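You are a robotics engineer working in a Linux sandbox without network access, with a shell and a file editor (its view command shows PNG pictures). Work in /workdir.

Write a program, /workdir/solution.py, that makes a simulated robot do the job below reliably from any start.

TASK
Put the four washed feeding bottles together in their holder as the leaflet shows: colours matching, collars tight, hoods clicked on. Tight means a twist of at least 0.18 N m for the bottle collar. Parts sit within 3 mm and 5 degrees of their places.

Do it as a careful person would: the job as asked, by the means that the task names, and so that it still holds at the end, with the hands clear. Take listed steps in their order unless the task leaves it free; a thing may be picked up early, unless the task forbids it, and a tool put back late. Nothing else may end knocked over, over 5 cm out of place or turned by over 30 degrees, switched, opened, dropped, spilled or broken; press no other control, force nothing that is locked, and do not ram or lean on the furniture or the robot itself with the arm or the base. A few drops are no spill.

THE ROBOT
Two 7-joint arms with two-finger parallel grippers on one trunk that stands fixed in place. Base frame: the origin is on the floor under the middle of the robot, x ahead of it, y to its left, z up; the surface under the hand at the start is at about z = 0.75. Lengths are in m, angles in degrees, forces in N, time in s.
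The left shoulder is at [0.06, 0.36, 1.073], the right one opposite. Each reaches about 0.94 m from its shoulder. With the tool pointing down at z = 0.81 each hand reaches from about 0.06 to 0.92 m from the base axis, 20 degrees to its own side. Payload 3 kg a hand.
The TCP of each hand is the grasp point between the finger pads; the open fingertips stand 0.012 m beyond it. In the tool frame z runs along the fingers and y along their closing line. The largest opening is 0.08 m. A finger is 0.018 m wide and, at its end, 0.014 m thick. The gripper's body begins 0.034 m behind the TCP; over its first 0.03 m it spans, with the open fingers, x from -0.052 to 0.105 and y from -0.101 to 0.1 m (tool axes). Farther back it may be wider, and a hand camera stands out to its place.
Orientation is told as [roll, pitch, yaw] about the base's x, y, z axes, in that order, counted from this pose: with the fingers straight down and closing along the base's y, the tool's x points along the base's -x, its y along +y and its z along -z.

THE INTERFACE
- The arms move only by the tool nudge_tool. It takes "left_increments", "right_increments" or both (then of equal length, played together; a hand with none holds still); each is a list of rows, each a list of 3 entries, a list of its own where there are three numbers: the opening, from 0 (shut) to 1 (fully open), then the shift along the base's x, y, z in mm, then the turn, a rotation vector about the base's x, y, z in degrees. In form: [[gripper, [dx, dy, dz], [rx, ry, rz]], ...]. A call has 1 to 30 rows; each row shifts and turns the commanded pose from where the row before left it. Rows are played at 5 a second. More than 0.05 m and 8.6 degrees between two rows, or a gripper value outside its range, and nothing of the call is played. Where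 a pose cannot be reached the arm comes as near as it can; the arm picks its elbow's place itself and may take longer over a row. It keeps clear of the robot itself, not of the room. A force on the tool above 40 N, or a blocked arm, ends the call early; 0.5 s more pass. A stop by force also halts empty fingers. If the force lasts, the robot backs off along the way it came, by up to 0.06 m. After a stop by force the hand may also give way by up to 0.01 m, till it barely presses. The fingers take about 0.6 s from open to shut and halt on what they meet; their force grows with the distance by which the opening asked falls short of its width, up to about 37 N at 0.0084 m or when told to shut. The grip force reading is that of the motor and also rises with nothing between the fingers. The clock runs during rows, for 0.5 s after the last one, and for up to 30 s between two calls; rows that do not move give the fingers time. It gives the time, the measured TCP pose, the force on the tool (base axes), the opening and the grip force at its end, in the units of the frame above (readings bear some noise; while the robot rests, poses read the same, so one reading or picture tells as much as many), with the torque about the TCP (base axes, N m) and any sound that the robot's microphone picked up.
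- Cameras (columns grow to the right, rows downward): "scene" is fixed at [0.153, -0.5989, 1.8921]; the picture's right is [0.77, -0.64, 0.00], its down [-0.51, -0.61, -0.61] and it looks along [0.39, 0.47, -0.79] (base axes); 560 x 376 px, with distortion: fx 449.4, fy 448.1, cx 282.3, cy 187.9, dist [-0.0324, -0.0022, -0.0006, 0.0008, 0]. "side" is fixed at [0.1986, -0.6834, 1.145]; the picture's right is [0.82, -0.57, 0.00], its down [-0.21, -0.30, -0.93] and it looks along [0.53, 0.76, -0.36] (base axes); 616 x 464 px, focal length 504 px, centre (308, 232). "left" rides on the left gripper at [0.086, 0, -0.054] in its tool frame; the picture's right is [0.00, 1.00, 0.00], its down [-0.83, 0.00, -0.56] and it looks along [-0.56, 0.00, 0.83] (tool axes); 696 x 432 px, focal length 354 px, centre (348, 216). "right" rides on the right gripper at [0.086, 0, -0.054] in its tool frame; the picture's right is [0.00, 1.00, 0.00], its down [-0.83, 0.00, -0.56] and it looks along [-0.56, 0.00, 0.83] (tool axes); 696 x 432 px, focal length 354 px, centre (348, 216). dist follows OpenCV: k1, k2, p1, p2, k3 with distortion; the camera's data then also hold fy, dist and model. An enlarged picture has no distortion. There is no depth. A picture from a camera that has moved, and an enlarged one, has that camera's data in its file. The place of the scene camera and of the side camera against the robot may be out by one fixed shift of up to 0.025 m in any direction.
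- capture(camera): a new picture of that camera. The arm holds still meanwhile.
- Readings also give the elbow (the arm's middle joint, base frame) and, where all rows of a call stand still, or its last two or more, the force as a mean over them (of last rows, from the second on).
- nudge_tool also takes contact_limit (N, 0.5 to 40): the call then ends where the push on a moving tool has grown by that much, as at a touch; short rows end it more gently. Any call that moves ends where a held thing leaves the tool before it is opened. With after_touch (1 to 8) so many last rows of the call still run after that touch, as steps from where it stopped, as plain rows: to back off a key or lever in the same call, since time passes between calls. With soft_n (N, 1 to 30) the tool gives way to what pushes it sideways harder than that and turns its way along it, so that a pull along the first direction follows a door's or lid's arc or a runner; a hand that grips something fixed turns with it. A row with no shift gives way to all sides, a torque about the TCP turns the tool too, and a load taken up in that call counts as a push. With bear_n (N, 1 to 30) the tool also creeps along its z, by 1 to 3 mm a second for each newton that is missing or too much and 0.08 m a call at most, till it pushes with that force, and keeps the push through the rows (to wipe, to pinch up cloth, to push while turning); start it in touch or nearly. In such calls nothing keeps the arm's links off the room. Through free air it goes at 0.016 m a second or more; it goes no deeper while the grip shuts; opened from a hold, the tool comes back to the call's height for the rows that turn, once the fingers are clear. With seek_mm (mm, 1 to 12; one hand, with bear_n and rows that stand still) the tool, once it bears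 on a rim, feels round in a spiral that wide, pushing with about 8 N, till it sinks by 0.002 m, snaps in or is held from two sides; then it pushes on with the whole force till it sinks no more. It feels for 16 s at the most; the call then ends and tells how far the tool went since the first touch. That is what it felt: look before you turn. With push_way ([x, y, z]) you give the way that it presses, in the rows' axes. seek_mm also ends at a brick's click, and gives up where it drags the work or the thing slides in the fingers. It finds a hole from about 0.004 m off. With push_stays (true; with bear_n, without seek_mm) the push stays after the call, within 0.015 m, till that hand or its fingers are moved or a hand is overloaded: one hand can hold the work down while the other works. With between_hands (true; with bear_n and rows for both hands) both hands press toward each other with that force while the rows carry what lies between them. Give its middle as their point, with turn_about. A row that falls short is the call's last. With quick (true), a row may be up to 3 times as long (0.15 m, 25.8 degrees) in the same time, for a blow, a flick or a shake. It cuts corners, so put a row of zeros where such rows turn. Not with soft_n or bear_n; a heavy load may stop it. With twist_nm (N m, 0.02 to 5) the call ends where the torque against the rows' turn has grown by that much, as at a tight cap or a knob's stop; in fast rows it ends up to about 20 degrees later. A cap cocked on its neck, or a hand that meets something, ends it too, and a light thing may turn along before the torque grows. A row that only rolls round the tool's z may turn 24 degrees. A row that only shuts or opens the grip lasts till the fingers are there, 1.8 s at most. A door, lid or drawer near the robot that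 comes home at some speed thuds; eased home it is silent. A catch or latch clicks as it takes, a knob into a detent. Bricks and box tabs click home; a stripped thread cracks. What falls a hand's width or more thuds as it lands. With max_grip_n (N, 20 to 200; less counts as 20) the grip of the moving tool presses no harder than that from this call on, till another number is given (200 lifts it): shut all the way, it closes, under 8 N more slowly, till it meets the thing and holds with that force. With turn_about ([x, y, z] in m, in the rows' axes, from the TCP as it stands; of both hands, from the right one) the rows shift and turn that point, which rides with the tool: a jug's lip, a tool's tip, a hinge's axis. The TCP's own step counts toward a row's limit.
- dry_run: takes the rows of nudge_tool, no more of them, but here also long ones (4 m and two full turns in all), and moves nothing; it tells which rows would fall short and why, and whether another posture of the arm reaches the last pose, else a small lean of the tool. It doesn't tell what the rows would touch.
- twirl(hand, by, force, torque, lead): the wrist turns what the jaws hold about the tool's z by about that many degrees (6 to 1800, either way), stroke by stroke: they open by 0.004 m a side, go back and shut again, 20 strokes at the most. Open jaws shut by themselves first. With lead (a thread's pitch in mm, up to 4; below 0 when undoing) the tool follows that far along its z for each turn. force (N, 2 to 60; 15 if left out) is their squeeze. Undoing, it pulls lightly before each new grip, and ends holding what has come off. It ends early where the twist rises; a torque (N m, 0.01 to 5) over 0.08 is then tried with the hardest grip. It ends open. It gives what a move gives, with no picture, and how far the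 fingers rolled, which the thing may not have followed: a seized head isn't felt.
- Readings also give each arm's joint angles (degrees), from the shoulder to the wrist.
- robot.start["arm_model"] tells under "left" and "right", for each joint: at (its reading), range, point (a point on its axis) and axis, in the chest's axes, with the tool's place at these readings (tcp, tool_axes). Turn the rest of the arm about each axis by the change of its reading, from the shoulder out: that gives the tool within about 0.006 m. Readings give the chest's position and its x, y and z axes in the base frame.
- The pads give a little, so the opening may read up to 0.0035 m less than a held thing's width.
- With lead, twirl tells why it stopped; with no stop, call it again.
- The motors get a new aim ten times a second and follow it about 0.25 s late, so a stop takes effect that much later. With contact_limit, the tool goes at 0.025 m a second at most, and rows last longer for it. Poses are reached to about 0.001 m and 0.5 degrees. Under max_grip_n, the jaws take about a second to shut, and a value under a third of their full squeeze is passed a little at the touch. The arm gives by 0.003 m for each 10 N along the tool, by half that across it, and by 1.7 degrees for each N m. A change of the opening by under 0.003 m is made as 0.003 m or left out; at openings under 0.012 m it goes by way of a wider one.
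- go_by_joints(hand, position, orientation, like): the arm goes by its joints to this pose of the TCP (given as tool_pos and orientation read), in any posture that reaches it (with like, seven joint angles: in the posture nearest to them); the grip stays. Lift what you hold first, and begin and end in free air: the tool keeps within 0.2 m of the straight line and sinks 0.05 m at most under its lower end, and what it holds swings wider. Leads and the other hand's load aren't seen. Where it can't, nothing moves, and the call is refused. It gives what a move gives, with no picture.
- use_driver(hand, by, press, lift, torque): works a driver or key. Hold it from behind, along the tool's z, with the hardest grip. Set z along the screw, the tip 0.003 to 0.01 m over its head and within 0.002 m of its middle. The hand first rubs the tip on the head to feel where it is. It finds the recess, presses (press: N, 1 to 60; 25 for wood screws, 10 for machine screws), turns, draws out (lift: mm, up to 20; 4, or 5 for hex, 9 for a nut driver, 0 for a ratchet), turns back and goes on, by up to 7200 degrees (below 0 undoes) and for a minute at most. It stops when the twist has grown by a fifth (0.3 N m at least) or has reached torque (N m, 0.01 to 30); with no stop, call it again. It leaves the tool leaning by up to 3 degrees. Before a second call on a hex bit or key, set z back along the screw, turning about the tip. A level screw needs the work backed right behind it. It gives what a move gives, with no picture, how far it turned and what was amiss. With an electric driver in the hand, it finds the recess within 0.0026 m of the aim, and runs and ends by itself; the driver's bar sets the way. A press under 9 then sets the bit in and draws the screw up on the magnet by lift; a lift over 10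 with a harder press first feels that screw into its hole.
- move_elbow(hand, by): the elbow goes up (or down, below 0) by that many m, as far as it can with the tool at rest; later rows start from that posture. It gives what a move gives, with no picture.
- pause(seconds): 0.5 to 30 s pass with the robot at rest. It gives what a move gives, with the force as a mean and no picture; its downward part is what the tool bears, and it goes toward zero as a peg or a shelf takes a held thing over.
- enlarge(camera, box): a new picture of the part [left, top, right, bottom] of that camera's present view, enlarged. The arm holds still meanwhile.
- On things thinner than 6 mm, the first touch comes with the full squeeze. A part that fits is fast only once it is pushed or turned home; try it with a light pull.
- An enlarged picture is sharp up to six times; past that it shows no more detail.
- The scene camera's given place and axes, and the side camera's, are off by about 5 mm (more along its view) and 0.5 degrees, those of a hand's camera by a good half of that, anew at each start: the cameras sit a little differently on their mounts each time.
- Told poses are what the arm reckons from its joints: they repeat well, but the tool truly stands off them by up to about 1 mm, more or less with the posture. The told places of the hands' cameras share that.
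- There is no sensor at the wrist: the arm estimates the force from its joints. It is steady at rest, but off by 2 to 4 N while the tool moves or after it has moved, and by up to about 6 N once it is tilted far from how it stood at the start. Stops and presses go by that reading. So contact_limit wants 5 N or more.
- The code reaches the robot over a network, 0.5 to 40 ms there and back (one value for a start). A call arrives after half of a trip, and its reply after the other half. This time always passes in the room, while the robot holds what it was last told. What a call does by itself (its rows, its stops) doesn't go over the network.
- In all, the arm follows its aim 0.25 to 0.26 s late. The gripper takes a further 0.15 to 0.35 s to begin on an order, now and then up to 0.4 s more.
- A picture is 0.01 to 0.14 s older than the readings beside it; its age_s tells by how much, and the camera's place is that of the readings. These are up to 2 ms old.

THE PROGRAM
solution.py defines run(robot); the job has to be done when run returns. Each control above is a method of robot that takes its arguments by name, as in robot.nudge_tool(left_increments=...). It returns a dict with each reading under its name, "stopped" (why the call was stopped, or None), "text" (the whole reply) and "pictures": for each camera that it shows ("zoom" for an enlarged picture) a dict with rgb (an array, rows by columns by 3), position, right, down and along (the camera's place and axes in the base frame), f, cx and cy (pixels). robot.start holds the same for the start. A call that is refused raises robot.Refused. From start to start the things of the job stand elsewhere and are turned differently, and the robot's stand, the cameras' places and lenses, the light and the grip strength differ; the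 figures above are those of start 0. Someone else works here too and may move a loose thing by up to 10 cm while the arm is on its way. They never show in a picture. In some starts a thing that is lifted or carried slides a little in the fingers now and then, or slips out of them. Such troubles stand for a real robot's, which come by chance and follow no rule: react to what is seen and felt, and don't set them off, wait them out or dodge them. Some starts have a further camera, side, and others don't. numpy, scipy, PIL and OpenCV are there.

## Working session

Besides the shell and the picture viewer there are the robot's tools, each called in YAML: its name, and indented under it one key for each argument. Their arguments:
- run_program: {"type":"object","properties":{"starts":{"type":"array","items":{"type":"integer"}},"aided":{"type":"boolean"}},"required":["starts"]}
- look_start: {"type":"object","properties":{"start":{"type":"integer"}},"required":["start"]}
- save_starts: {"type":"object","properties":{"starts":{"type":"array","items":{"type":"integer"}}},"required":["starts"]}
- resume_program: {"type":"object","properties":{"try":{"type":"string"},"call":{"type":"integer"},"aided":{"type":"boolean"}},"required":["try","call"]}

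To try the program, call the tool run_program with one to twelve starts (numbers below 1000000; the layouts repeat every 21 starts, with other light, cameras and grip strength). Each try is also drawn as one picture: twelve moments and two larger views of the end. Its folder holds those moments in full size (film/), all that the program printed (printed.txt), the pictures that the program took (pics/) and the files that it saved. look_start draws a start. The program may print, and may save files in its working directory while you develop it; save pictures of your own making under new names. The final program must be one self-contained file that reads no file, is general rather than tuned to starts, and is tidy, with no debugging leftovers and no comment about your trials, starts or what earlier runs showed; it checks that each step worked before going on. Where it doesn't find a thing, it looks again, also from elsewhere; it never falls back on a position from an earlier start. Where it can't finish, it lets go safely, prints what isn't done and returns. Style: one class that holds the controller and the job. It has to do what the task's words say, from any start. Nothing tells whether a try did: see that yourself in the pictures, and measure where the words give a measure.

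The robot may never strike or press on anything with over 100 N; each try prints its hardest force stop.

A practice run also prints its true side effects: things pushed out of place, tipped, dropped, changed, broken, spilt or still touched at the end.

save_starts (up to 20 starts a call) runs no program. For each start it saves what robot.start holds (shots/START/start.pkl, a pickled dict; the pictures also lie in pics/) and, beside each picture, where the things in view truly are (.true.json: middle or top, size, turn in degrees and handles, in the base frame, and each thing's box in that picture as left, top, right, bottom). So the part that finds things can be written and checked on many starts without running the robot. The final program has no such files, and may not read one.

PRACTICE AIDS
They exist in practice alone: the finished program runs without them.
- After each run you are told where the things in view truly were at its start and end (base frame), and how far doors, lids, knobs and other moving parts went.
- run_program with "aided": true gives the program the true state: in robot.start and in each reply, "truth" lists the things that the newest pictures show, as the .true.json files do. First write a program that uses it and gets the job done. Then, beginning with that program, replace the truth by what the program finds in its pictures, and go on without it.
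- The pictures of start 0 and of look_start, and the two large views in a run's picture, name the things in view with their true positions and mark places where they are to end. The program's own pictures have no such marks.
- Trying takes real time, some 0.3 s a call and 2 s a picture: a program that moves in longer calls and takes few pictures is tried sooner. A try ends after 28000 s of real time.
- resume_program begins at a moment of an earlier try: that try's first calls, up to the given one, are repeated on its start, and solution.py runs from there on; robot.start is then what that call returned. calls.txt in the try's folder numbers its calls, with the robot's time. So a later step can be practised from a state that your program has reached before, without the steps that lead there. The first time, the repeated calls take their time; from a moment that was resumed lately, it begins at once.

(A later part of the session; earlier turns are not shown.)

```bash
cd /workdir && cat src/b_vision.py
```

```text
TABLE, MAT, PLATE = .750, .758, .760        # heights of the table top, the mats and the holder's plate
BLOCK_TOP, BLOCK_PITCH = .826, .08          # height and spacing of the drying blocks
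RING_PITCH = .0782                          # spacing of the holder's rings
LEAFLET = .416, .31, np.radians(60)         # its width, length and lean
COLOURS = ('pink', 'blue', 'yellow', 'green')
TINTS = {'tube': 'white', 'teat': 'amber'}  # the parts that fit any bottle
CAMERA = np.array([.086, 0, -.054])         # the hand camera's place and line of sight in the tool frame
SIGHT = np.array([-.563, 0, .826])

# Every part is round: its section as (radius, height) in mm, and the tilts at which it may be found.
SECTIONS = {
    'ring': [(26, 0), (29.2, 0), (29.3, 24), (26, 24)],
    'bottle': [(0, 0), (23, 0), (24.9, 2.5), (24.9, 87.2), (23.9, 89.4), (18.5, 96), (18.5, 112), (14.8, 112), (14.8, 2), (0, 2)],
    'tube': [(0, 0), (4, 0), (4, 60), (12, 60), (14.5, 66), (17.5, 66), (17.5, 69), (7.5, 69), (7.5, 80.6), (6, 82), (0, 82)],
    'teat': [(0, 0), (18, 0), (18, 2.9), (12.5, 2.9), (12.5, 16.2), (11.6, 18), (5.8, 24.2), (5.3, 26), (5.7, 33),
             (4.7, 35.2), (2.3, 36.8), (0, 37.5)],
    'collar': [(0, 0), (24.6, 0), (24.6, 13), (21.6, 13), (21.6, 18.7), (20.6, 20), (13, 20), (13, 1), (0, 1)],
    'hood': [(22.5, 0), (24.3, 0), (24.3, 27), (16.3, 44.8), (13.2, 46.7), (0, 46.7), (0, 45), (15, 44), (22.5, 27)],
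}
TILTS = {'ring': [0], 'bottle': [0, 20, 45, 65, 90, 180], 'tube': [0, 78], 'teat': [0, 22, 112],
         'collar': [0, 15, 90, 180], 'hood': [0, 15, 90, 115, 180]}
LYING = {'bottle': 90, 'tube': 78, 'teat': 112, 'collar': 90, 'hood': 90}
FLOORS = {'ring': [PLATE], 'tube': [TABLE, MAT, MAT + 8 * MM]}

# Edges of a finger pad that the hand camera sees: both ends in mm from the pad's middle, and the way outward.
PAD_EDGES = [((9, 2, 9.1), (9, 8, 9.1), (0, 0, 1)), ((9, 9.25, -4), (9, 9.25, 7), (0, 1, 0)),
             ((-8.8, 3, -5.7), (-8.8, 7.5, -5.7), (-1, 0, 0)), ((-7, 8.4, -5.7), (6, 8.4, -5.7), (0, 1, 0))]

# For each colour: its range of hue, its least saturation, and the mix of L, a, b and chroma that is higher
# on such a part than around it.
PALETTE = {'pink': (310, 376, .15, (0, 1, -.3, 0)), 'blue': (200, 250, .22, (0, 0, -1, 0)),
           'green': (68, 160, .17, (0, -1, 0, 0)), 'yellow': (35, 62, .4, (0, -.3, 1, 0)),
           'amber': (27, 46, .38, (0, .5, 1, 0)), 'white': (0, 0, .25, (.45, 0, 0, -.3))}


def make_shape(section):
    corners = np.array(section, float) * MM
    sides = np.roll(corners, -1, 0) - corners
    solid = np.zeros((int(corners[:, 1].max() * 1e4) + 21, int(corners[:, 0].max() * 1e4) + 11), np.uint8)
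    cv2.fillPoly(solid, [np.round(corners * 1e4 + [0, 10]).astype(np.int32)], 1)
    body = np.zeros((600, 300), np.uint8)
    cv2.fillPoly(body, [np.round(corners / MM + [0, 200]).astype(np.int32)], 1)
    body = np.maximum.accumulate(body[:, ::-1], 1)[:, ::-1]
    gap = cv2.distanceTransform(1 - body, cv2.DIST_L2, 5) - cv2.distanceTransform(body.copy(), cv2.DIST_L2, 5)
    return Record(corners=corners, sides=sides, normals=unit(np.c_[sides[:, 1], -sides[:, 0]]), gap=gap * MM,
                  solid=cv2.erode(solid, np.ones((5, 5), np.uint8)) > 0, radius=corners[:, 0].max(),
                  height=corners[:, 1].max(), probes={})


SHAPES = {kind: make_shape(section) for kind, section in SECTIONS.items()}


def make_part(kind, colour, base, axis=UP):
    return Record(kind=kind, colour=colour, p=np.array(base, float), a=unit(axis), squash=np.eye(3), quality=0.)


def make_box(centre, axes, half):
    corners = centre + box_corners(-np.array(half), half) @ axes
    return Record(kind='box', p=np.array(centre), axes=axes, half=np.array(half), corners=corners)


def box_corners(low, high):
    return np.array(np.meshgrid(*zip(low, high))).reshape(3, -1).T


def middle(part):
    return part.p + part.a * SHAPES[part.kind].height / 2


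def depth_below(kind, a):
    """How far a part with this axis reaches down from its base point."""
    r, z = SHAPES[kind].corners.T
    return np.max(r * np.hypot(a[..., :1], a[..., 1:2]) - z * a[..., 2:], axis=-1)


def gap_to(part, points):
    """Distance of points from the surface of a part or box, below zero inside it."""
    d = points - part.p
    if part.kind == 'box':
        beyond = np.abs(d @ part.axes.T) - part.half
        return np.linalg.norm(np.maximum(beyond, 0), axis=-1) + np.minimum(beyond.max(-1), 0)
    z = d @ part.a
    r = np.sqrt(np.maximum(np.einsum('...i,...i', d, d) - z * z, 0))
    return SHAPES[part.kind].gap[np.clip(z / MM + 200.5, 0, 599).astype(int), np.minimum(r / MM + .5, 299).astype(int)]


def pierces(shape, points, ways, steps):
    """Whether rays in a part's own frame pass through its material."""
    Q = points[:, None] + ways[:, None] * steps[..., None]
    r = np.minimum(np.hypot(Q[..., 0], Q[..., 1]) * 1e4, shape.solid.shape[1] - 1).astype(int)
    return shape.solid[np.clip(Q[..., 2] * 1e4 + 10, 0, shape.solid.shape[0] - 1).astype(int), r].any(1)


def contour(shape, out, up, spacing):
    """The edges of a shape seen from (out, 0, up): points, tangents, normals, and which lie on its silhouette."""
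    rows = []
    for (r, z), side, before, after in zip(shape.corners, shape.sides, np.roll(shape.normals, 1, 0), shape.normals):
        count = int(2 * np.pi * r / spacing)
        angle = (np.arange(count) + .5) * 2 * np.pi / max(count, 1)
        lit0, lit1 = (n[0] * (out * np.cos(angle) - r) + n[1] * (up - z) > 0 for n in (before, after))
        rim = (lit0 != lit1) & (before[0] * after[1] > before[1] * after[0])
        keep = rim | (lit0 & lit1 & (before @ after < .8))
        rows.append(np.broadcast_arrays(r, z, angle[keep], *unit(before + after), 0, rim[keep]))
        grazing = (after[0] * r - after[1] * (up - z)) / (after[0] * out + 1e-12)
        if after[0] > .05 and abs(grazing) < 1:
            count = round(np.linalg.norm(side) / spacing)
            s = (np.arange(count) + .5) / max(count, 1)
            rows += [np.broadcast_arrays(r + s * side[0], z + s * side[1], sign * np.arccos(grazing), *after, 1, 1)
                     for sign in (1, -1)]
    r, z, angle, nr, nz, straight, rim = np.hstack(rows)
    c, s = np.cos(angle), np.sin(angle)
    P, N = np.c_[r * c, r * s, z], np.c_[nr * c, nr * s, nz]
    T = np.where(straight[:, None] > 0, np.c_[-nz * c, -nz * s, nr], np.c_[-s, c, 0 * c])
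    ways = unit([out, 0, up] - P)
    steps = np.r_[np.arange(.8, 6, .7), np.arange(6, 30, 1.5), np.arange(30, 1e3 * shape.height + 25, 3)] * MM
    seen = ~pierces(shape, P, ways, steps)
    P, T, N, ways = P[seen], T[seen], N[seen], ways[seen]
    outward = unit(np.cross(T, ways))
    return P, outward * np.sign(np.sum(outward * N, 1))[:, None], T, (rim[seen] > 0) & ~pierces(shape, P, -ways, steps)


def facing(a, to_eye):
    """Axes of a part with z along a and x toward the eye, as rows."""
    x = unit(to_eye - np.sum(to_eye * a, -1, keepdims=True) * a + 1e-9)
    return np.stack([x, np.cross(a, x), a], -2)


def outline(part, eye, spacing):
    """The part's edges as seen from the eye, in the base frame."""
    axes = facing(part.a, eye - part.p)
    out, _, up = axes @ (eye - part.p)
    P, N, T, silhouette = contour(SHAPES[part.kind], out, up, spacing)
    return part.p + P @ axes @ part.squash, N @ axes, T @ axes, silhouette


def hidden(points, eye, parts):
    """Which points lie behind one of the parts."""
    behind, ways = np.zeros(len(points), bool), unit(eye - points)
    for part in parts:
        if part.kind == 'box':
            ends = [(k * part.half - (points - part.p) @ part.axes.T) / (ways @ part.axes.T + 1e-9) for k in (-1, 1)]
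            behind |= np.maximum(np.min(ends, 0).max(1), MM) < np.max(ends, 0).min(1)
            continue
        shape, to_part = SHAPES[part.kind], middle(part) - points
        along, size = np.sum(to_part * ways, 1), np.hypot(shape.radius, shape.height / 2)
        near = (np.linalg.norm(to_part - along[:, None] * ways, axis=1) < size) & (along > -size)
        if near.any():
            axes = np.vstack([across(part.a), part.a]).T
            steps = np.maximum(along[near, None] + np.arange(-size, size, 1.5 * MM), 1.5 * MM)
            behind[near] |= pierces(shape, (points[near] - part.p) @ axes, ways[near] @ axes, steps)
    return behind


def make_view(picture, lens, tool, opening):
    """A picture of a hand camera, with the colour balance and mounting error in lens, taken at this tool pose."""
    rgb = picture['rgb']
    if picture.get('dist') is not None:
        K = np.array([[picture['f'], 0, picture['cx']], [0, picture.get('fy', picture['f']), picture['cy']], [0, 0, 1]])
        rgb = cv2.undistort(rgb, K, np.array(picture['dist']), None, K + np.diag([0, K[0, 0] - K[1, 1], 0]))
    view = Record(rgb=rgb, lens=lens, tool=tool, opening=opening, f=picture['f'], told=np.array(picture['position']),
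                  centre=np.array([picture['cx'], picture['cy']]) - .5,
                  told_axes=turn(rotvec(np.array([picture['right'], picture['down'], picture['along']]))))
    develop(view)
    return view


def develop(view):
    """Work out what follows from a view's picture and lens."""
    rgb = cv2.GaussianBlur(view.rgb.astype(np.float32) / 255 * view.lens.gain.astype(np.float32), (0, 0), .8).clip(0, 1)
    view.lab, view.hsv, view.tint = cv2.cvtColor(rgb, cv2.COLOR_RGB2Lab), cv2.cvtColor(rgb, cv2.COLOR_RGB2HSV), [None]
    aim(view)
    view.clear = np.zeros(rgb.shape[:2], np.uint8)
    view.clear[3:-3, 3:-3] = 1
    for sign in (1, -1):
        pad = box_corners([-11, -.5, -11], [11, 15.5, 14])
        for finger in (pad, np.vstack([box_corners([-11, 8, -9], [11, 16, -8]), box_corners([-12, 8, -34], [12, 29, -27])])):
            points = (finger * MM + [0, view.opening / 2, 0]) * [1, sign, 1]
            blot(view.clear, view, view.tool[0] + points @ view.tool[1].T)


def aim(view):
    view.eye = view.told + view.lens.shift @ view.told_axes
    view.axes = turn(-view.lens.twist) @ view.told_axes


def project(view, points):
    Q = (points - view.eye) @ view.axes.T
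    return Q[..., :2] / np.maximum(Q[..., 2:], .01) * view.f + view.centre


def blot(mask, view, points):
    cv2.fillConvexPoly(mask, cv2.convexHull(np.round(project(view, points)).clip(-9999, 9999).astype(np.int32)), 0)


def sample(image, pixels, smooth=cv2.INTER_NEAREST):
    """The image's values at these pixels, zero outside it."""
    flat = pixels.reshape(-1, 2).astype(np.float32)
    padded = np.vstack([flat, np.zeros((-len(flat) % 1024 + 1024, 2), np.float32)]).reshape(-1, 1024, 2)
    values = cv2.remap(image, padded, None, smooth).reshape(-1, *image.shape[2:])
    return values[:len(flat)].reshape(pixels.shape[:-1] + image.shape[2:])


def colour_map(view, colour):
    """For each pixel: the colour's strength, and whether its hue and saturation fit."""
    if view.tint[0] != colour:
        low, high, least, mix = PALETTE[colour]
        hue, saturation, _ = cv2.split(view.hsv)
        strength = np.dstack([view.lab, np.hypot(view.lab[..., 1], view.lab[..., 2])]) @ np.float32(mix)
        fits = ((hue - low) % 360 < high - low) & (saturation > least) if high else saturation < least
        view.tint = colour, np.dstack([strength, fits.astype(np.float32)])
    return view.tint[1]


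def unexplained(view, parts):
    """Mask of the pixels that show neither the fingers nor one of the parts or boxes."""
    mask = view.clear.copy()
    angle = np.linspace(0, 2 * np.pi, 16, endpoint=False)
    for part in parts:
        if part.kind == 'box':
            blot(mask, view, part.corners)
            continue
        circle = np.c_[np.cos(angle), np.sin(angle)] @ across(part.a)
        rims = [part.p + z * part.a + r * circle for r, z in SHAPES[part.kind].corners]
        for first, second in zip(rims, rims[1:]):
            blot(mask, view, np.vstack([first, second]))
    return mask


def probes(shape, elevation, distance):
    """Pairs of points just inside and outside a shape's silhouette, counted from its middle."""
    if (elevation, distance) not in shape.probes:
        angle, far = np.radians(elevation * 8 + 4), .1 * 1.5 ** distance
        P, N, _, silhouette = contour(shape, far * np.sin(angle), far * np.cos(angle) + shape.height / 2, 2 * MM)
        pick = np.flatnonzero(silhouette)
        pick = pick[np.linspace(0, len(pick) - 1, 48).astype(int)]
        P = P[pick] - UP * shape.height / 2
        shape.probes[elevation, distance] = np.float32(np.vstack([P - 2 * MM * N[pick], P + 2 * MM * N[pick]]))
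    return shape.probes[elevation, distance]


def match(kind, colour, views, masks, middles, axes):
    """For rows of poses: how well a silhouette of that colour shows there, from 0 to 1."""
    total, seen = np.zeros(len(middles)), np.full(len(middles), .25)
    for view, mask in zip(views, masks):
        image = np.dstack([colour_map(view, colour), mask.astype(np.float32)])
        to_eye = view.eye - middles
        far = np.linalg.norm(to_eye, axis=1)
        pixels = project(view, middles)
        inside = np.all(np.abs(pixels - view.centre) < view.centre + 10, 1)
        elevation = np.minimum(np.degrees(np.arccos(np.clip(np.sum(to_eye * axes, 1) / far, -1, 1))) // 8, 21)
        group = np.where(inside, elevation * 10 + np.round(np.log(far / .1) / np.log(1.5)).clip(0, 5), -1).astype(int)
        for key in np.unique(group[inside]):
            rows = group == key
            Q = probes(SHAPES[kind], *divmod(key, 10)) @ np.float32(facing(axes[rows], to_eye[rows]) @ view.axes.T)
            Q -= np.float32(to_eye[rows] @ view.axes.T)[:, None]
            inner, outer = np.split(sample(image, Q[..., :2] / Q[..., 2:] * view.f + np.float32(view.centre)), 2, 1)
            visible = inner[..., 2] * outer[..., 2]
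            total[rows] += np.mean(visible * inner[..., 1] * np.clip((inner[..., 0] - outer[..., 0]) / 10, 0, 1), 1)
            seen[rows] += np.mean(visible, 1)
    return total / seen


def grid(centre, reach, step):
    x, y = (np.arange(-r, r + step / 2, step) for r in np.broadcast_to(reach, 2))
    return np.stack(np.meshgrid(x + centre[0], y + centre[1], indexing='ij'), -1)


def at_height(xy, z):
    return np.concatenate([xy, np.full(xy.shape[:-1] + (1,), z)], -1)


def mosaic(views, masks, images, points):
    """The mean over the views of what their images show at these points, and how many views see each."""
    total = count = 0
    for view, mask, image in zip(views, masks, images):
        values = sample(np.dstack([image * mask, mask]).astype(np.float32), project(view, points))
        total, count = total + values[..., 0], count + values[..., 1]
    return total / np.maximum(count, 1), count


def standing_out(view, colour):
    """Where a patch of the colour, no bigger than a part, stands out from what lies around it."""
    strength, fits = cv2.split(colour_map(view, colour))
    size = int(view.f * (.045 if colour in ('white', 'amber') else .075) / max(view.eye[2] - MAT, .1))
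< truncated lines 285-330 >
    part = make_part(kind, colour, centre - axis * shape.height / 2, axis)
    part.score = score
    return part


def edge_offsets(view, colour, pixels, normals, silhouette, spread):
    """How far along the normals the picture's nearest edges lie (pixels), and how sure each is."""
    s = np.arange(-int(3 * spread + 3), int(3 * spread + 3) + 1.)
    line = pixels[:, None] + normals[:, None] * s[:, None]
    aside = 1.5 * normals[:, None, ::-1] * [-1, 1]
    profile = sum(sample(view.lab, line + k * aside, cv2.INTER_LINEAR) for k in (-1, 0, 1)) / 3
    slope = np.linalg.norm(profile[:, 2:] - profile[:, :-2], axis=2) / 2
    before, peak, after = slope[:, :-2], slope[:, 1:-1], slope[:, 2:]
    place = s[2:-2] + np.clip(.5 * (before - after) / np.minimum(before - 2 * peak + after, -1e-6), -1, 1)
    sure = ((peak >= before) & (peak > after)) * peak ** 2 / (peak ** 2 + 2.)
    if colour:
        strength = sample(colour_map(view, colour), line, cv2.INTER_LINEAR)[..., 0]
        sure *= np.where(silhouette[:, None] & (strength[:, 4:] > strength[:, :-4] + 2), .3, 1)
    best = np.argmax(sure * peak ** .3 * np.exp(-.5 * (place / spread) ** 2), 1)[:, None]
    return np.take_along_axis(place, best, 1)[:, 0], np.take_along_axis(sure, best, 1)[:, 0]


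def best_shift(view, colour, pixels, normals, reach, inset):
    """The shift of a silhouette in the picture, within reach (pixels), at which it best meets its colour."""
    shifts = grid((0, 0), reach, max(1., inset / 2)).reshape(-1, 1, 2)
    inner, outer = (sample(colour_map(view, colour), pixels + shifts + k * inset * normals) for k in (-1, 1))
    scores = np.mean(inner[..., 1] * np.clip((inner[..., 0] - outer[..., 0]) / 12, 0, 1), 1)
    scores *= 1 - .1 * np.sum(shifts[:, 0] ** 2, 1) / reach ** 2
    near = np.linalg.norm(shifts[:, 0] - shifts[scores.argmax(), 0], axis=1) < 2 * inset
    weights = near * np.maximum(scores - .9 * scores.max(), 0) + 1e-9
    return weights @ shifts[:, 0] / weights.sum(), scores.max()


def measure(view, colour, points, outward, tangents, silhouette, spread, reach=0.):
    """Edge equations of model points in a view: the way that each would move its edge, the offset (m) and a weight."""
    pixels = project(view, points)
    scale = view.f / ((points - view.eye) @ view.axes[2])
    normals = unit(project(view, points + tangents * 1e-4) - pixels)[:, ::-1] * [1, -1]
    normals *= np.sign(np.sum((project(view, points + outward * 1e-4) - pixels) * normals, 1))[:, None]
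    ways = normals @ view.axes[:2] - np.outer(np.sum(normals * (pixels - view.centre), 1) / view.f, view.axes[2])
    if reach:
        edge = slice(None, None, 1 + silhouette.sum() // 80)
        shift, score = best_shift(view, colour, pixels[silhouette][edge], normals[silhouette][edge],
                                  reach * scale.mean(), 1.6 * MM * scale.mean())
        return ways, normals @ shift / scale, np.full(len(points), score ** 3)
    width = max(spread * scale.mean(), .8)
    offsets, sure = edge_offsets(view, colour, pixels, normals, silhouette, width)
    return ways, offsets / scale, sure / (1 + (offsets / width) ** 2) ** 2


def pad_edges(view):
    """Edges of the black finger pads, which mark the tool frame in the picture."""
    rows = [[(point * MM + [0, view.opening / 2, 0]) * mirror, np.multiply(outward, mirror), unit(np.subtract(b, a)) * mirror]
            for a, b, outward in PAD_EDGES for point in np.linspace(a, b, 12) for mirror in ([1, 1, 1], [1, -1, 1])]
    points, outward, tangents = np.swapaxes(rows, 0, 1) @ view.tool[1].T
    return view.tool[0] + points, outward, tangents, np.zeros(len(points), bool)


def visible_edges(part, view, others):
    """The part's edges that neither the fingers nor other things hide, or None if too few show."""
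    far = np.linalg.norm(view.eye - middle(part))
    if np.any(np.abs(project(view, middle(part)) - view.centre) > view.centre + view.f * .03 / far):
        return None
    edges = outline(part, view.eye, max(MM, far / 150))
    keep = sample(view.clear, project(view, edges[0])) > 0
    keep &= ~hidden(edges[0], view.eye, [other for other in others if other is not part])
    return [column[keep] for column in edges] if edges[3][keep].sum() >= 10 else None


def shift_parts(parts, shift, twist, pivot):
    for part in parts:
        part.p, part.a = pivot + shift + turn(twist) @ (part.p - pivot), turn(twist) @ part.a


def fit(groups, views, around=(), reach=0., doubt=(30, 30, 30, 40, 40, 40), frame=None, lenses=()):
    """Move each rigid group of parts till its edges meet those in the views; correct the given lenses as well.

    reach is how far off the groups may be at first. doubt tells the errors to expect in their place (mm) and
    turn (degrees), in the base axes about their middles, or else in the frame, which is a place and its axes.
    """
    count, parts = len(groups), sum(groups, [])
    pivots = [frame[0] if frame else np.mean([middle(part) for part in group], 0) for group in groups]
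    firm = np.kron(np.eye(2), frame[1] if frame else np.eye(3)) / np.r_[np.multiply(doubt[:3], MM), np.radians(doubt[3:])]
    stiffness = block_diag(*[firm @ firm.T] * count, *[np.diag([.005 ** -2] * 3 + [.005 ** -2] * 3)] * len(lenses))
    moved = np.concatenate([np.zeros(6 * count)] + [np.r_[lens.shift, lens.twist] for lens in lenses])
    for stage in [[(reach, 2.5), (.6 * reach, 2.5)]] * bool(reach) + [[(0, 1.5), (0, 1)], [(0, .7), (0, .5), (0, .35), (0, .35)]]:
        sightings = [(view, i, part, visible_edges(part, view, [*parts, *around]))
                     for view in views for i in range(count) for part in groups[i]]
        sightings += [(view, None, None, pad_edges(view)) for view in views if lenses]
        sightings = [sighting for sighting in sightings if sighting[3]]
        for coarse, spread in stage:
            H, g, support = stiffness.copy(), -stiffness @ moved, {id(part): np.zeros(2) for part in parts}
            for view, i, part, edges in sightings:
                ways, offsets, weights = measure(view, part and part.colour, *edges, spread * MM, coarse * bool(part))
                J = np.zeros((len(ways), len(moved) // 6, 6))
                if part:
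                    J[:, i] = np.c_[ways, np.cross(edges[0] - pivots[i], ways)]
                    support[id(part)] += np.sum(weights * (.5 + .5 * edges[3])), np.sum(.5 + .5 * edges[3])
                for k in [k for k, lens in enumerate(lenses) if lens is view.lens]:
                    J[:, count + k] = -np.c_[ways @ view.axes.T, np.cross(edges[0] - view.eye, ways) @ view.axes.T]
                J, weights = J.reshape(len(ways), -1), weights / np.sum((edges[0] - view.eye) ** 2 * 1e-4, 1)
                H += J.T @ (J * weights[:, None])
                g += J.T @ (weights * offsets)
            step = np.linalg.solve(H, g).reshape(-1, 2, 3)
            moved += step.ravel()
            for view, i, part, edges in sightings:
                if part:
                    edges[0] = pivots[i] + step[i, 0] + (edges[0] - pivots[i]) @ turn(step[i, 1]).T
            for i in range(count):
                shift_parts(groups[i], *step[i], pivots[i])
                pivots[i] = pivots[i] + step[i, 0]
            for lens, (shift, twist) in zip(lenses, moved.reshape(-1, 2, 3)[count:].copy()):
                lens.shift, lens.twist = shift, twist
            for view in views:
                aim(view)
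    for part in parts:
        part.quality = support[id(part)][0] / (support[id(part)][1] + 5)


def refine(part, views, around, reach, doubt):
    """Fit one part, starting from several tilts as well as from its own."""
    half = SHAPES[part.kind].height / 2
    axes = [part.a, *unit(part.a + np.vstack([across(part.a), -across(part.a)]) * min(.33, .006 / half))]
    trials = [make_part(part.kind, part.colour, middle(part) - a * half, a) for a in axes + [UP] * int(part.a[2] > .8)]
    for trial in trials:
        fit([[trial]], views, [thing for thing in around if thing is not part], reach, doubt)
    best = max(trials, key=lambda trial: trial.quality + .03 * (trial.a[2] > .997))
    part.p, part.a, part.quality = best.p, best.a, best.quality


def showing(part, views, around):
    """How well the part's silhouette shows in the views at its supposed place."""
    masks = [unexplained(view, [thing for thing in around if thing is not part and
                                np.linalg.norm(view.eye - thing.p) < np.linalg.norm(view.eye - part.p)]) for view in views]
    return match(part.kind, part.colour, views, masks, middle(part)[None], part.a[None])[0]


def row_of_rings(anchors):
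    """The feet of the four rings, from what was found for each colour; None unless three of them agree."""
    best, most = None, 2
    for (i, first), (j, second) in permutations([pair for pair in enumerate(anchors) if pair[1]], 2):
        row = at_height(first.p[:2] + np.outer(np.arange(4) - i, unit((second.p - first.p)[:2] / (j - i))) * RING_PITCH, PLATE)
        count = sum(max(0, 1 - (np.linalg.norm((anchor.p - foot)[:2]) / .02) ** 2) for anchor, foot in zip(anchors, row) if anchor)
        if count > most:
            best, most = row, count
    return best


def balance(views):
    """Colour gains that make the whitest things in these views neutral."""
    pixels = np.vstack([view.rgb[::4, ::4].reshape(-1, 3) for view in views]).astype(float)
    pixels = pixels[pixels.max(1) < 250]
    white = np.median(pixels[pixels.min(1) >= np.percentile(pixels.min(1), 97)], 0)
    return white.mean() / white


def pad_shift(views):
    """Roughly how far the camera of these views sits from its told place, by where the black pads show."""
    view, light = views[0], np.log(np.mean([view.lab[..., 0] for view in views], 0) + 5)
    (points, outward, _, _), best = pad_edges(view), np.zeros(3)
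    for step in (1.2 * MM, .3 * MM):
        shifts = best + step * np.stack(np.meshgrid(*map(np.arange, (-7, -7, -14), (8, 8, 15))), -1).reshape(-1, 1, 3)
        inner, outer = (sample(light, project(view, points + k * (step + .3 * MM) * outward - shifts @ view.axes))
                        for k in (-1, 1))
        best = shifts[np.mean(np.clip(outer - inner, 0, .8) - .1 * inner, 1).argmax(), 0]
    return view.lens.shift + best


def leaflet_corners(x, y, yaw):
    """Corners of the leaflet's face, for rows of places of its lower edge."""
    width, length, lean = LEAFLET
    foot, back, left = at_height(np.stack([x, y], -1), TABLE), heading(yaw), heading(yaw + np.pi / 2) * width / 2
    rise = length * (back * np.cos(lean) + UP * np.sin(lean))
    return np.stack([foot + left, foot - left, foot - left + rise, foot + left + rise], -2)


def find_leaflet(views, holder):
    """The leaflet on its stand behind the holder, as a box."""
    best, span = np.r_[holder[:2] + [.23, 0], 0], np.array([.11, .16, .4])
    for _ in range(3):
        places = best + span * np.stack(np.meshgrid(*[np.linspace(-1, 1, 15)] * 3), -1).reshape(-1, 3)
        corners, scores = leaflet_corners(*places.T), 0
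        sides = np.roll(corners, -1, 1) - corners
        edges = (corners + np.linspace(.04, .8, 10)[:, None, None, None] * sides)[:, :, [0, 1, 3]]
        inward = unit(np.roll(sides, -1, 1))[:, [0, 1, 3]] * (3 * MM + span[0] / 14)
        for view in views:
            image = np.dstack([colour_map(view, 'white'), view.clear.astype(np.float32)])
            inner, outer = (sample(image, project(view, edges + k * inward)) for k in (1, -1))
            paper = inner[..., 1] * np.clip((inner[..., 0] - outer[..., 0]) / 12, 0, 1)
            scores += np.sum(inner[..., 2] * outer[..., 2] * (paper - .3), (0, 2))
        best, span = places[scores.argmax()], span / 3
    corners = leaflet_corners(*best)
    axes = unit([corners[1] - corners[0], corners[3] - corners[0]])
    axes = np.vstack([axes, np.cross(*axes)])
    return make_box(corners.mean(0) - .06 * axes[2], axes, (LEAFLET[0] / 2, LEAFLET[1] / 2, .06))


def find_holes(views, masks, centre, reach):
    """Places that may be drying blocks, told by the dark hole in the grey top of each."""
    holes = []
    for view in views:
        size = 1 + 2 * int(view.f * 7 * MM / (view.eye[2] - BLOCK_TOP))
        top = cv2.morphologyEx(view.lab[..., 0], cv2.MORPH_CLOSE, np.ones((size, size), np.uint8))
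        holes.append((view.lab[..., 0] < .55 * top) & (top > 15))
    xy = grid(centre, reach, MM * 1.5)
    share, seen = mosaic(views, masks, holes, at_height(xy, BLOCK_TOP))
    score, found = (cv2.blur(share, (4, 4)) - cv2.blur(share, (13, 13))) * (seen > 1.5), []
    while score.max() > .4:
        found.append(xy.reshape(-1, 2)[score.argmax()])
        score[np.linalg.norm(xy - found[-1], axis=2) < .02] = 0
    return found


def row_of_blocks(places):
    """The drying blocks as boxes: the row of four that meets most of these places, or all such rows."""
    rows, places = [], at_height(np.reshape(places, (-1, 2)), (MAT + BLOCK_TOP) / 2)
    for first, second in permutations(places, 2):
        way, steps = unit(second - first), np.linalg.norm(second - first) / BLOCK_PITCH
        if steps > .5 and abs(steps - round(steps)) < .06:
            for lead in range(4 - round(steps)):
                row = first + np.outer(np.arange(4) - lead, way) * BLOCK_PITCH
                rows.append((np.sum(np.linalg.norm(row[:, None] - places, axis=2).min(1) < 6 * MM), row, way))
    blocks, most = [], max([row[0] for row in rows], default=0)
    for count, row, way in rows:
        for place in row:
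            if count == most and all(gap_to(block, place) > 0 for block in blocks):
                blocks.append(make_box(place, np.array([way, np.cross(UP, way), UP]), (.012, .012, BLOCK_TOP - place[2])))
    return blocks


def map_floor(views, masks, centre):
    """A map of the table that tells bare wood from mats and whatever else is not."""
    wood = [(np.abs(view.hsv[..., 0] - 35) < 13) & (view.hsv[..., 1] > .17) for view in views]
    xy = grid(centre, (.4, .75), 2 * MM)
    share, seen = mosaic(views, masks, wood, at_height(xy, TABLE + 4 * MM))
    nearest = ndimage.distance_transform_edt(seen < .5, return_distances=False, return_indices=True)
    bare = ndimage.binary_opening(share[tuple(nearest)] > .5, iterations=2)
    covered = ndimage.binary_dilation(ndimage.binary_opening(~bare, iterations=4), iterations=1)
    return Record(xy=xy, bare=bare & (seen > .5), height=np.where(covered, MAT, TABLE))


def floor_under(floor, points):
    cells = np.clip((points[..., :2] - floor.xy[0, 0]) / (2 * MM) + .5, 0, np.array(floor.height.shape) - 1).astype(int)
    return floor.height[cells[..., 0], cells[..., 1]]


def holder_base(rings):
    """The plate under the rings, as a box."""
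    row = unit((rings[0].p - rings[-1].p) * [1, 1, 0])
    centre = at_height(np.mean([ring.p[:2] for ring in rings], 0), TABLE + 5 * MM)
    return make_box(centre, np.array([np.cross(row, UP), row, UP]), (.04, .153, .005))
```

```bash
cd /workdir && sed -n 282,333p src/b_vision.py; cat src/c_planning.py
```

```text
    """Where a patch of the colour, no bigger than a part, stands out from what lies around it."""
    strength, fits = cv2.split(colour_map(view, colour))
    size = int(view.f * (.045 if colour in ('white', 'amber') else .075) / max(view.eye[2] - MAT, .1))
    return fits * (cv2.morphologyEx(strength, cv2.MORPH_TOPHAT, np.ones((size, size), np.uint8)) > 7)


def climb(kind, colour, views, masks, centre, axis, tilting):
    """The best match near a pose, as its score, middle and axis."""
    random = np.random.default_rng(0)
    for size in (4, 3, 2, 1.5, 1):
        steps = random.normal(size=(120, 6)) * size * (random.random((120, 6)) < .6)
        steps[0] = 0
        steps[:, 2] *= len(views) > 1
        middles = centre + steps[:, :3] * MM
        axes = unit(axis + steps[:, 3:] * tilting * MM / max(SHAPES[kind].height / 2, .02))
        scores = match(kind, colour, views, masks, middles, axes)
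        best = scores.argmax()
        centre, axis = middles[best], axes[best]
    return scores[best], centre, axis


def search(kind, colour, views, masks, centre, reach, known=()):
    """The likeliest part of this kind and colour that rests on the table within reach of the centre."""
    shape, xy, found = SHAPES[kind], grid(centre, reach, 3 * MM), []
    patches = [standing_out(view, colour) for view in views]
    for tilt in TILTS[kind]:
        count = max(1, round(np.sin(np.radians(tilt)) * (12 + shape.height * 300)))
        ways = unit(heading(np.arange(count) * 2 * np.pi / count) * np.sin(np.radians(tilt)) + UP * np.cos(np.radians(tilt)))
        for floor in FLOORS.get(kind, [TABLE + 4 * MM]):
            points = at_height(xy, floor + depth_below(kind, ways[0]) + ways[0, 2] * shape.height / 2)
            thick = UP * 27 * MM * (kind == 'tube' and not tilt)
            share, seen = mosaic(views, masks, patches, points + thick)
            width = 3 if kind == 'tube' and tilt else 17 if kind in ('ring', 'collar') else int(shape.radius / 3e-3)
            share = cv2.blur(share * (seen > 0), (width, width))
            for other in known:
                share[gap_to(other, points) < .3 * shape.radius * (kind != 'tube')] = 0
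            cells = points[share > max(.08, np.sort(share, None)[-min(share.size, 900 if tilt else 4000)])]
            if len(cells):
                middles, axes = np.repeat(cells, count, 0), np.tile(ways, (len(cells), 1))
                scores = match(kind, colour, views, masks, middles, axes)
                for _ in range(2):
                    best = scores.argmax()
                    found.append(climb(kind, colour, views, masks, middles[best], axes[best], kind != 'ring'))
                    scores[np.linalg.norm(middles - middles[best], axis=1) < .015] = 0
        if found and max(f[0] for f in found) > .8:
            break
    if not found:
        return None
    score, centre, axis = max(found, key=lambda f: f[0])
    part = make_part(kind, colour, centre - axis * shape.height / 2, axis)
    part.score = score
    return part
STEPS = ('bottle', 'tube', 'teat', 'collar', 'hood')
SEATS = {'bottle': 0, 'tube': .046, 'teat': .115, 'collar': .101, 'hood': .1145}     # heights above the ring's foot
THREAD = .0055                              # how far a collar goes down its thread
HOVER = .07                                 # height over a grip from which the hand looks at it
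COLLAR_GRIP = .1215                         # TCP height above the ring's foot at which the palm clears the teat
SIDE_POSTURE = np.radians([8, 40, 1, 109, -139, 66, -16])       # of an arm that holds a bottle from the side


def make_grip(low, first, last, width, ask):
    """A way to take a part, in mm: how low on its axis the pads may go, the stretch that they bear on, the width
    there and the opening to ask for."""
    return Record(low=low * MM, stretch=np.arange(first, last) * MM, width=width * MM, ask=ask * MM,
                  clear=(width + 12) * MM)


GRIPS = {'ring': [make_grip(5, 0, 24, 58.6, 0)], 'bottle': [make_grip(74, 10, 87, 50, 0)],
         'tube': [make_grip(71, 69, 81, 15, 0), make_grip(28, 0, 60, 8, 0)], 'teat': [make_grip(4.6, 3, 17, 25, 23)],
         'collar': [make_grip(2.5, 0, 13, 49.2, 0)], 'hood': [make_grip(8, 0, 27, 48.6, 46.5)]}


def holds_of(kind):
    """The ways in which a part may sit between the pads: its base point and axis in the tool frame."""
    holds = []
    for grip in GRIPS[kind]:
        for slant in np.radians(np.arange(-135, 136, 15)):
            a = np.array([np.sin(slant), 0, -np.cos(slant)])
            holds.append(Record(kind=kind, grip=grip, a=a, p=-a * (grip.low + MM * (12 * abs(a[2]) + 9 * abs(a[0])))))
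    return holds


HOLDS = {kind: holds_of(kind) for kind in GRIPS}


def hand_balls(opening, hold=None):
    """The hand and what it holds as balls in the tool frame: rows of x, y, z and radius. The pads come first."""
    half = opening / MM / 2
    balls = [(x, s * (half + y), z, 0) for z in (12, 3, -6) for x in (-9, 0, 9) for y in (0, 14) for s in (1, -1)]
    balls += [(x, s * (half + y), z, 0) for y, z in ((4, -15), (18, -15), (4, -25), (22, -25), (26, -33))
              for x in (-10, 0, 10) for s in (1, -1)]
    for y in np.linspace(-94, 94, 14):
        side = np.interp(abs(y), [60, 94], [22, 16])
        balls += [(x, y, -42, 8) for x in np.linspace(-side, side, 4)]
        balls += [(x, y, z, 8) for x in np.linspace(-side, side, 2 + (abs(y) > 90)) for z in (-58, -75, -92)]
    balls += [(-40, y, z, 12) for y in (-6, 6) for z in (-53, -68, -82)]
    balls += [(91, y, -60, 17) for y in (-6, 6)] + [(74, 0, -69, 8), (58, 0, -77, 8), (42, 0, -86, 8)]
    balls += [(x, y, -125, 28) for x in (-10, 10) for y in (-62, 62)] + [(0, 0, z, 45) for z in (-140, -170, -200, -230)]
    balls = np.array(balls) * MM
    if hold:
        shape = SHAPES[hold.kind]
        heights = np.linspace(0, shape.height, 2 + int(shape.height / shape.radius))
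        balls = np.vstack([balls, np.c_[hold.p + np.outer(heights, hold.a), np.full(len(heights), shape.radius)]])
    return balls


def placed(balls, p, R):
    """The centres of the balls for rows of tool poses."""
    return p[:, None] + balls[:, :3] @ R.swapaxes(1, 2)


def clearance(centres, radii, things, lifts=(0,)):
    """For rows of balls, raised by each of the lifts: their least distance from the things, up to 3 cm."""
    gap = np.full(len(centres), .03)
    for thing in things:
        near = np.nonzero(gap_to(thing, centres) - radii < .03)
        for lift in lifts:
            np.minimum.at(gap, near[0], gap_to(thing, centres[near] + lift * UP) - radii[near[1]])
    return gap


def headroom(centres, radii, floor):
    """For rows of balls: their least height over the table and the mats."""
    return np.min(centres[..., 2] - radii - floor_under(floor, centres), 1)


def tool_poses(hold, goal, R, floor):
    """Tool poses all round the goal that put the hold onto it, the first nearest to R, with the fingertips kept
    off the table; and how far each was raised for that."""
    R = turn(np.outer(np.radians(np.arange(0, 360, 15)), goal.a)) @ least_turn(R @ hold.a, goal.a) @ R
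    p = goal.p - R @ hold.p
    tips = np.vstack([hand_balls(opening)[:12] for opening in (hold.grip.clear, hold.grip.width)])
    raised = np.maximum(2 * MM - headroom(placed(tips, p, R), 0, floor), 0)
    return p + np.outer(raised, UP), R, raised


def pad_contact(grip, part, p, R):
    """For rows of tool poses: along what length the pads would bear on the part."""
    line = (part.p + np.outer(grip.stretch, part.a) - p[:, None]) @ R
    return MM * np.sum((np.abs(line[..., 0]) < 8.5 * MM) & (np.abs(line[..., 2] - 3 * MM) < 8.5 * MM), 1)


def strain(arm, p, R, things, seed=None):
    """For rows of tool poses: a cost that grows near the arm's limits, infinite where the arm can't come down
    to the pose or its wrist meets something."""
    q, reached, places = inverse(arm, np.vstack([p, p + .12 * UP]), np.vstack([R, R]), seed)
    wrist, elbow = places[:len(p), 5], places[:len(p), 3]
    centres = np.stack([places[:len(p), 6], wrist, .7 * wrist + .3 * elbow], 1)
    free = (clearance(centres, np.array([.055, .06, .06]), things) > 5 * MM) & (centres[..., 2].min(1) > TABLE + .06)
    room = np.degrees(np.minimum(q - arm.limits[:, 0] - np.radians([0, 0, 0, 28, 0, 0, 0]), arm.limits[:, 1] - q)).min(1)
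    return np.where(free & reached.reshape(2, -1).all(0), 8 / room.reshape(2, -1).min(0), np.inf)


def rate(arm, p, R, opening, things, own, floor, seed=None):
    """For rows of tool poses that the hand comes straight down to: their cost, infinite where it can't be done.
    The own things are those that it works on, and may come closer to."""
    balls, cost, lifts = hand_balls(opening), np.full(len(p), np.inf), (0, .01, .022, .036, .052, .07)
    centres, radii = placed(balls, p, R), balls[:, 3]
    gap = np.minimum(clearance(centres, radii, things, lifts), clearance(centres, radii, own, lifts) + 6 * MM)
    gap = np.minimum(gap, 4 * headroom(centres, radii, floor))
    free = gap > 2.5 * MM
    if free.any():
        cost[free] = 10 * MM / gap[free] + strain(arm, p[free], R[free], things + own, seed)
    return cost


def approaches(arm, holds, goal, things, own, floor, R=DOWNWARD):
    """For each hold: the tool poses all round the goal, and their costs."""
    p, R, raised = (np.array(column) for column in zip(*[tool_poses(hold, goal, R, floor) for hold in holds]))
    tilt, cost = tilt_of(-R[..., 2]), np.full(raised.shape, np.inf)
    fair = (tilt < 78) & (np.linalg.norm(p - arm.point[1], axis=2) < 1)
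    for grip in GRIPS[goal.kind]:
        rows = fair & np.array([hold.grip is grip for hold in holds])[:, None]
        rows[rows] = pad_contact(grip, goal, p[rows], R[rows]) > 4.5 * MM
        if rows.any():
            cost[rows] = rate(arm, p[rows], R[rows], grip.clear, things, own, floor)
    return p, R, cost + (tilt / 40) ** 2 + raised / (3 * MM)


def side_poses(stack, angles):
    """Poses of the hand that holds a bottle from the side, coming along these headings (degrees)."""
    R = tool_axes(angles + 180, 87)
    return at_height(stack[1 if len(stack) > 1 else 0].p[:2] - 4 * MM * R[:, :2, 2], stack[0].p[2] + .052), R


def stance(arms, stacks, colour, things, floor):
    """How one hand best holds a bottle from the side while the other turns its collar: the cost, that hand and
    its heading."""
    row = stacks[COLOURS[0]][0].p - stacks[COLOURS[-1]][0].p
    angles = np.degrees(np.arctan2(-row[0], row[1])) + np.array([0., -3, 3, -6, 6])
    top = np.tile(stacks[colour][0].p + COLLAR_GRIP * UP, (2 * len(angles), 1))
    own, best = sum(stacks.values(), []), (np.inf, None, None)
    for hand in SIDE:
        cost = strain(arms[OTHER[hand]], top, tool_axes(np.r_[angles + 192, angles + 168]), []).reshape(2, -1).max(0)
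        if cost.min() < np.inf:
            cost += rate(arms[hand], *side_poses(stacks[colour], angles), .066, things, own, floor, SIDE_POSTURE)
        if cost.min() < best[0]:
            best = cost.min(), hand, angles[cost.argmin()]
    return best


def plate_outline(rings):
    """Points round the edge of the holder's plate."""
    plate, angle = holder_base(rings), np.linspace(0, 2 * np.pi, 24, endpoint=False)
    circle = .04 * np.c_[np.cos(angle), np.sin(angle), 0 * angle]
    return plate.p + np.vstack([circle + [0, y, 0] for y in np.linspace(-.113, .113, 9)]) @ plate.axes


def stack_up(ring, kinds):
    """A ring with these parts in their places."""
    return [ring] + [make_part(kind, TINTS.get(kind, ring.colour), ring.p + SEATS[kind] * UP) for kind in kinds]


def holder_shift(arms, rings, loose, fixtures, floor):
    """The least slide and turn of the holder after which both hands can work on every bottle, or None."""
    centre, moves = np.mean([ring.p for ring in rings], 0), []
    for shift in at_height(grid((0, 0), .04, .01).reshape(-1, 2), 0):
        moves += [(shift, twist * UP) for twist in np.radians(np.arange(-20, 21, 4)) if np.linalg.norm(shift) < .042]
    moves.sort(key=lambda move: np.hypot(np.linalg.norm(move[0]), .12 * move[1][2]))
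    rim, order, best = plate_outline(rings), list(COLOURS), (np.inf, None)
    room = min(8 * MM, clearance(rim[None], np.zeros(len(rim)), loose + fixtures)[0] - MM)
    for shift, twist in moves:
        path = np.array([centre + s * shift + (rim - centre) @ turn(s * twist).T for s in (.5, 1)])
        if (clearance(path, np.zeros(len(rim)), loose + fixtures).min() < room
                or np.sum(floor_under(floor, path[1]) > TABLE) > np.sum(floor_under(floor, rim) > TABLE)):
            continue
        stacks = {ring.colour: stack_up(make_part('ring', ring.colour, ring.p), ('bottle', 'teat')) for ring in rings}
        shift_parts(sum(stacks.values(), []), shift, twist, centre)
        worst = 0
        for colour in order:
            worst = max(worst, stance(arms, stacks, colour, fixtures, floor)[0])
            if worst >= best[0]:
                order.sort(key=lambda other: other != colour)
                break
        else:
            best = worst, (shift, twist)
            if worst < 3:
                break
    return best[1]


def free_spots(floor, things, near, radius):
    """Places of bare table with room for a thing of this radius, the nearest to a point first."""
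    room = ndimage.distance_transform_edt(floor.bare)[::10, ::10] * 2 * MM
    points = at_height(floor.xy[::10, ::10][room > radius + .015], TABLE)
    points = points[clearance(points[:, None] + .02 * UP, np.array([radius]), things) > .025]
    spots = []
    for point in points[np.argsort(np.linalg.norm(points - near, axis=1))]:
        if len(spots) < 14 and all(np.linalg.norm(point - spot) > .05 for spot in spots):
            spots.append(point)
    return spots


def resting(part, spot, tilt, angle):
    """The part as it would rest on the table with its middle over the spot, its top tilted toward a heading."""
    a = heading(np.float64(angle)) * np.sin(np.radians(tilt)) + UP * np.cos(np.radians(tilt))
    base = spot - a * [1, 1, 0] * SHAPES[part.kind].height / 2 + UP * depth_below(part.kind, a)
    return make_part(part.kind, part.colour, base, a)
```

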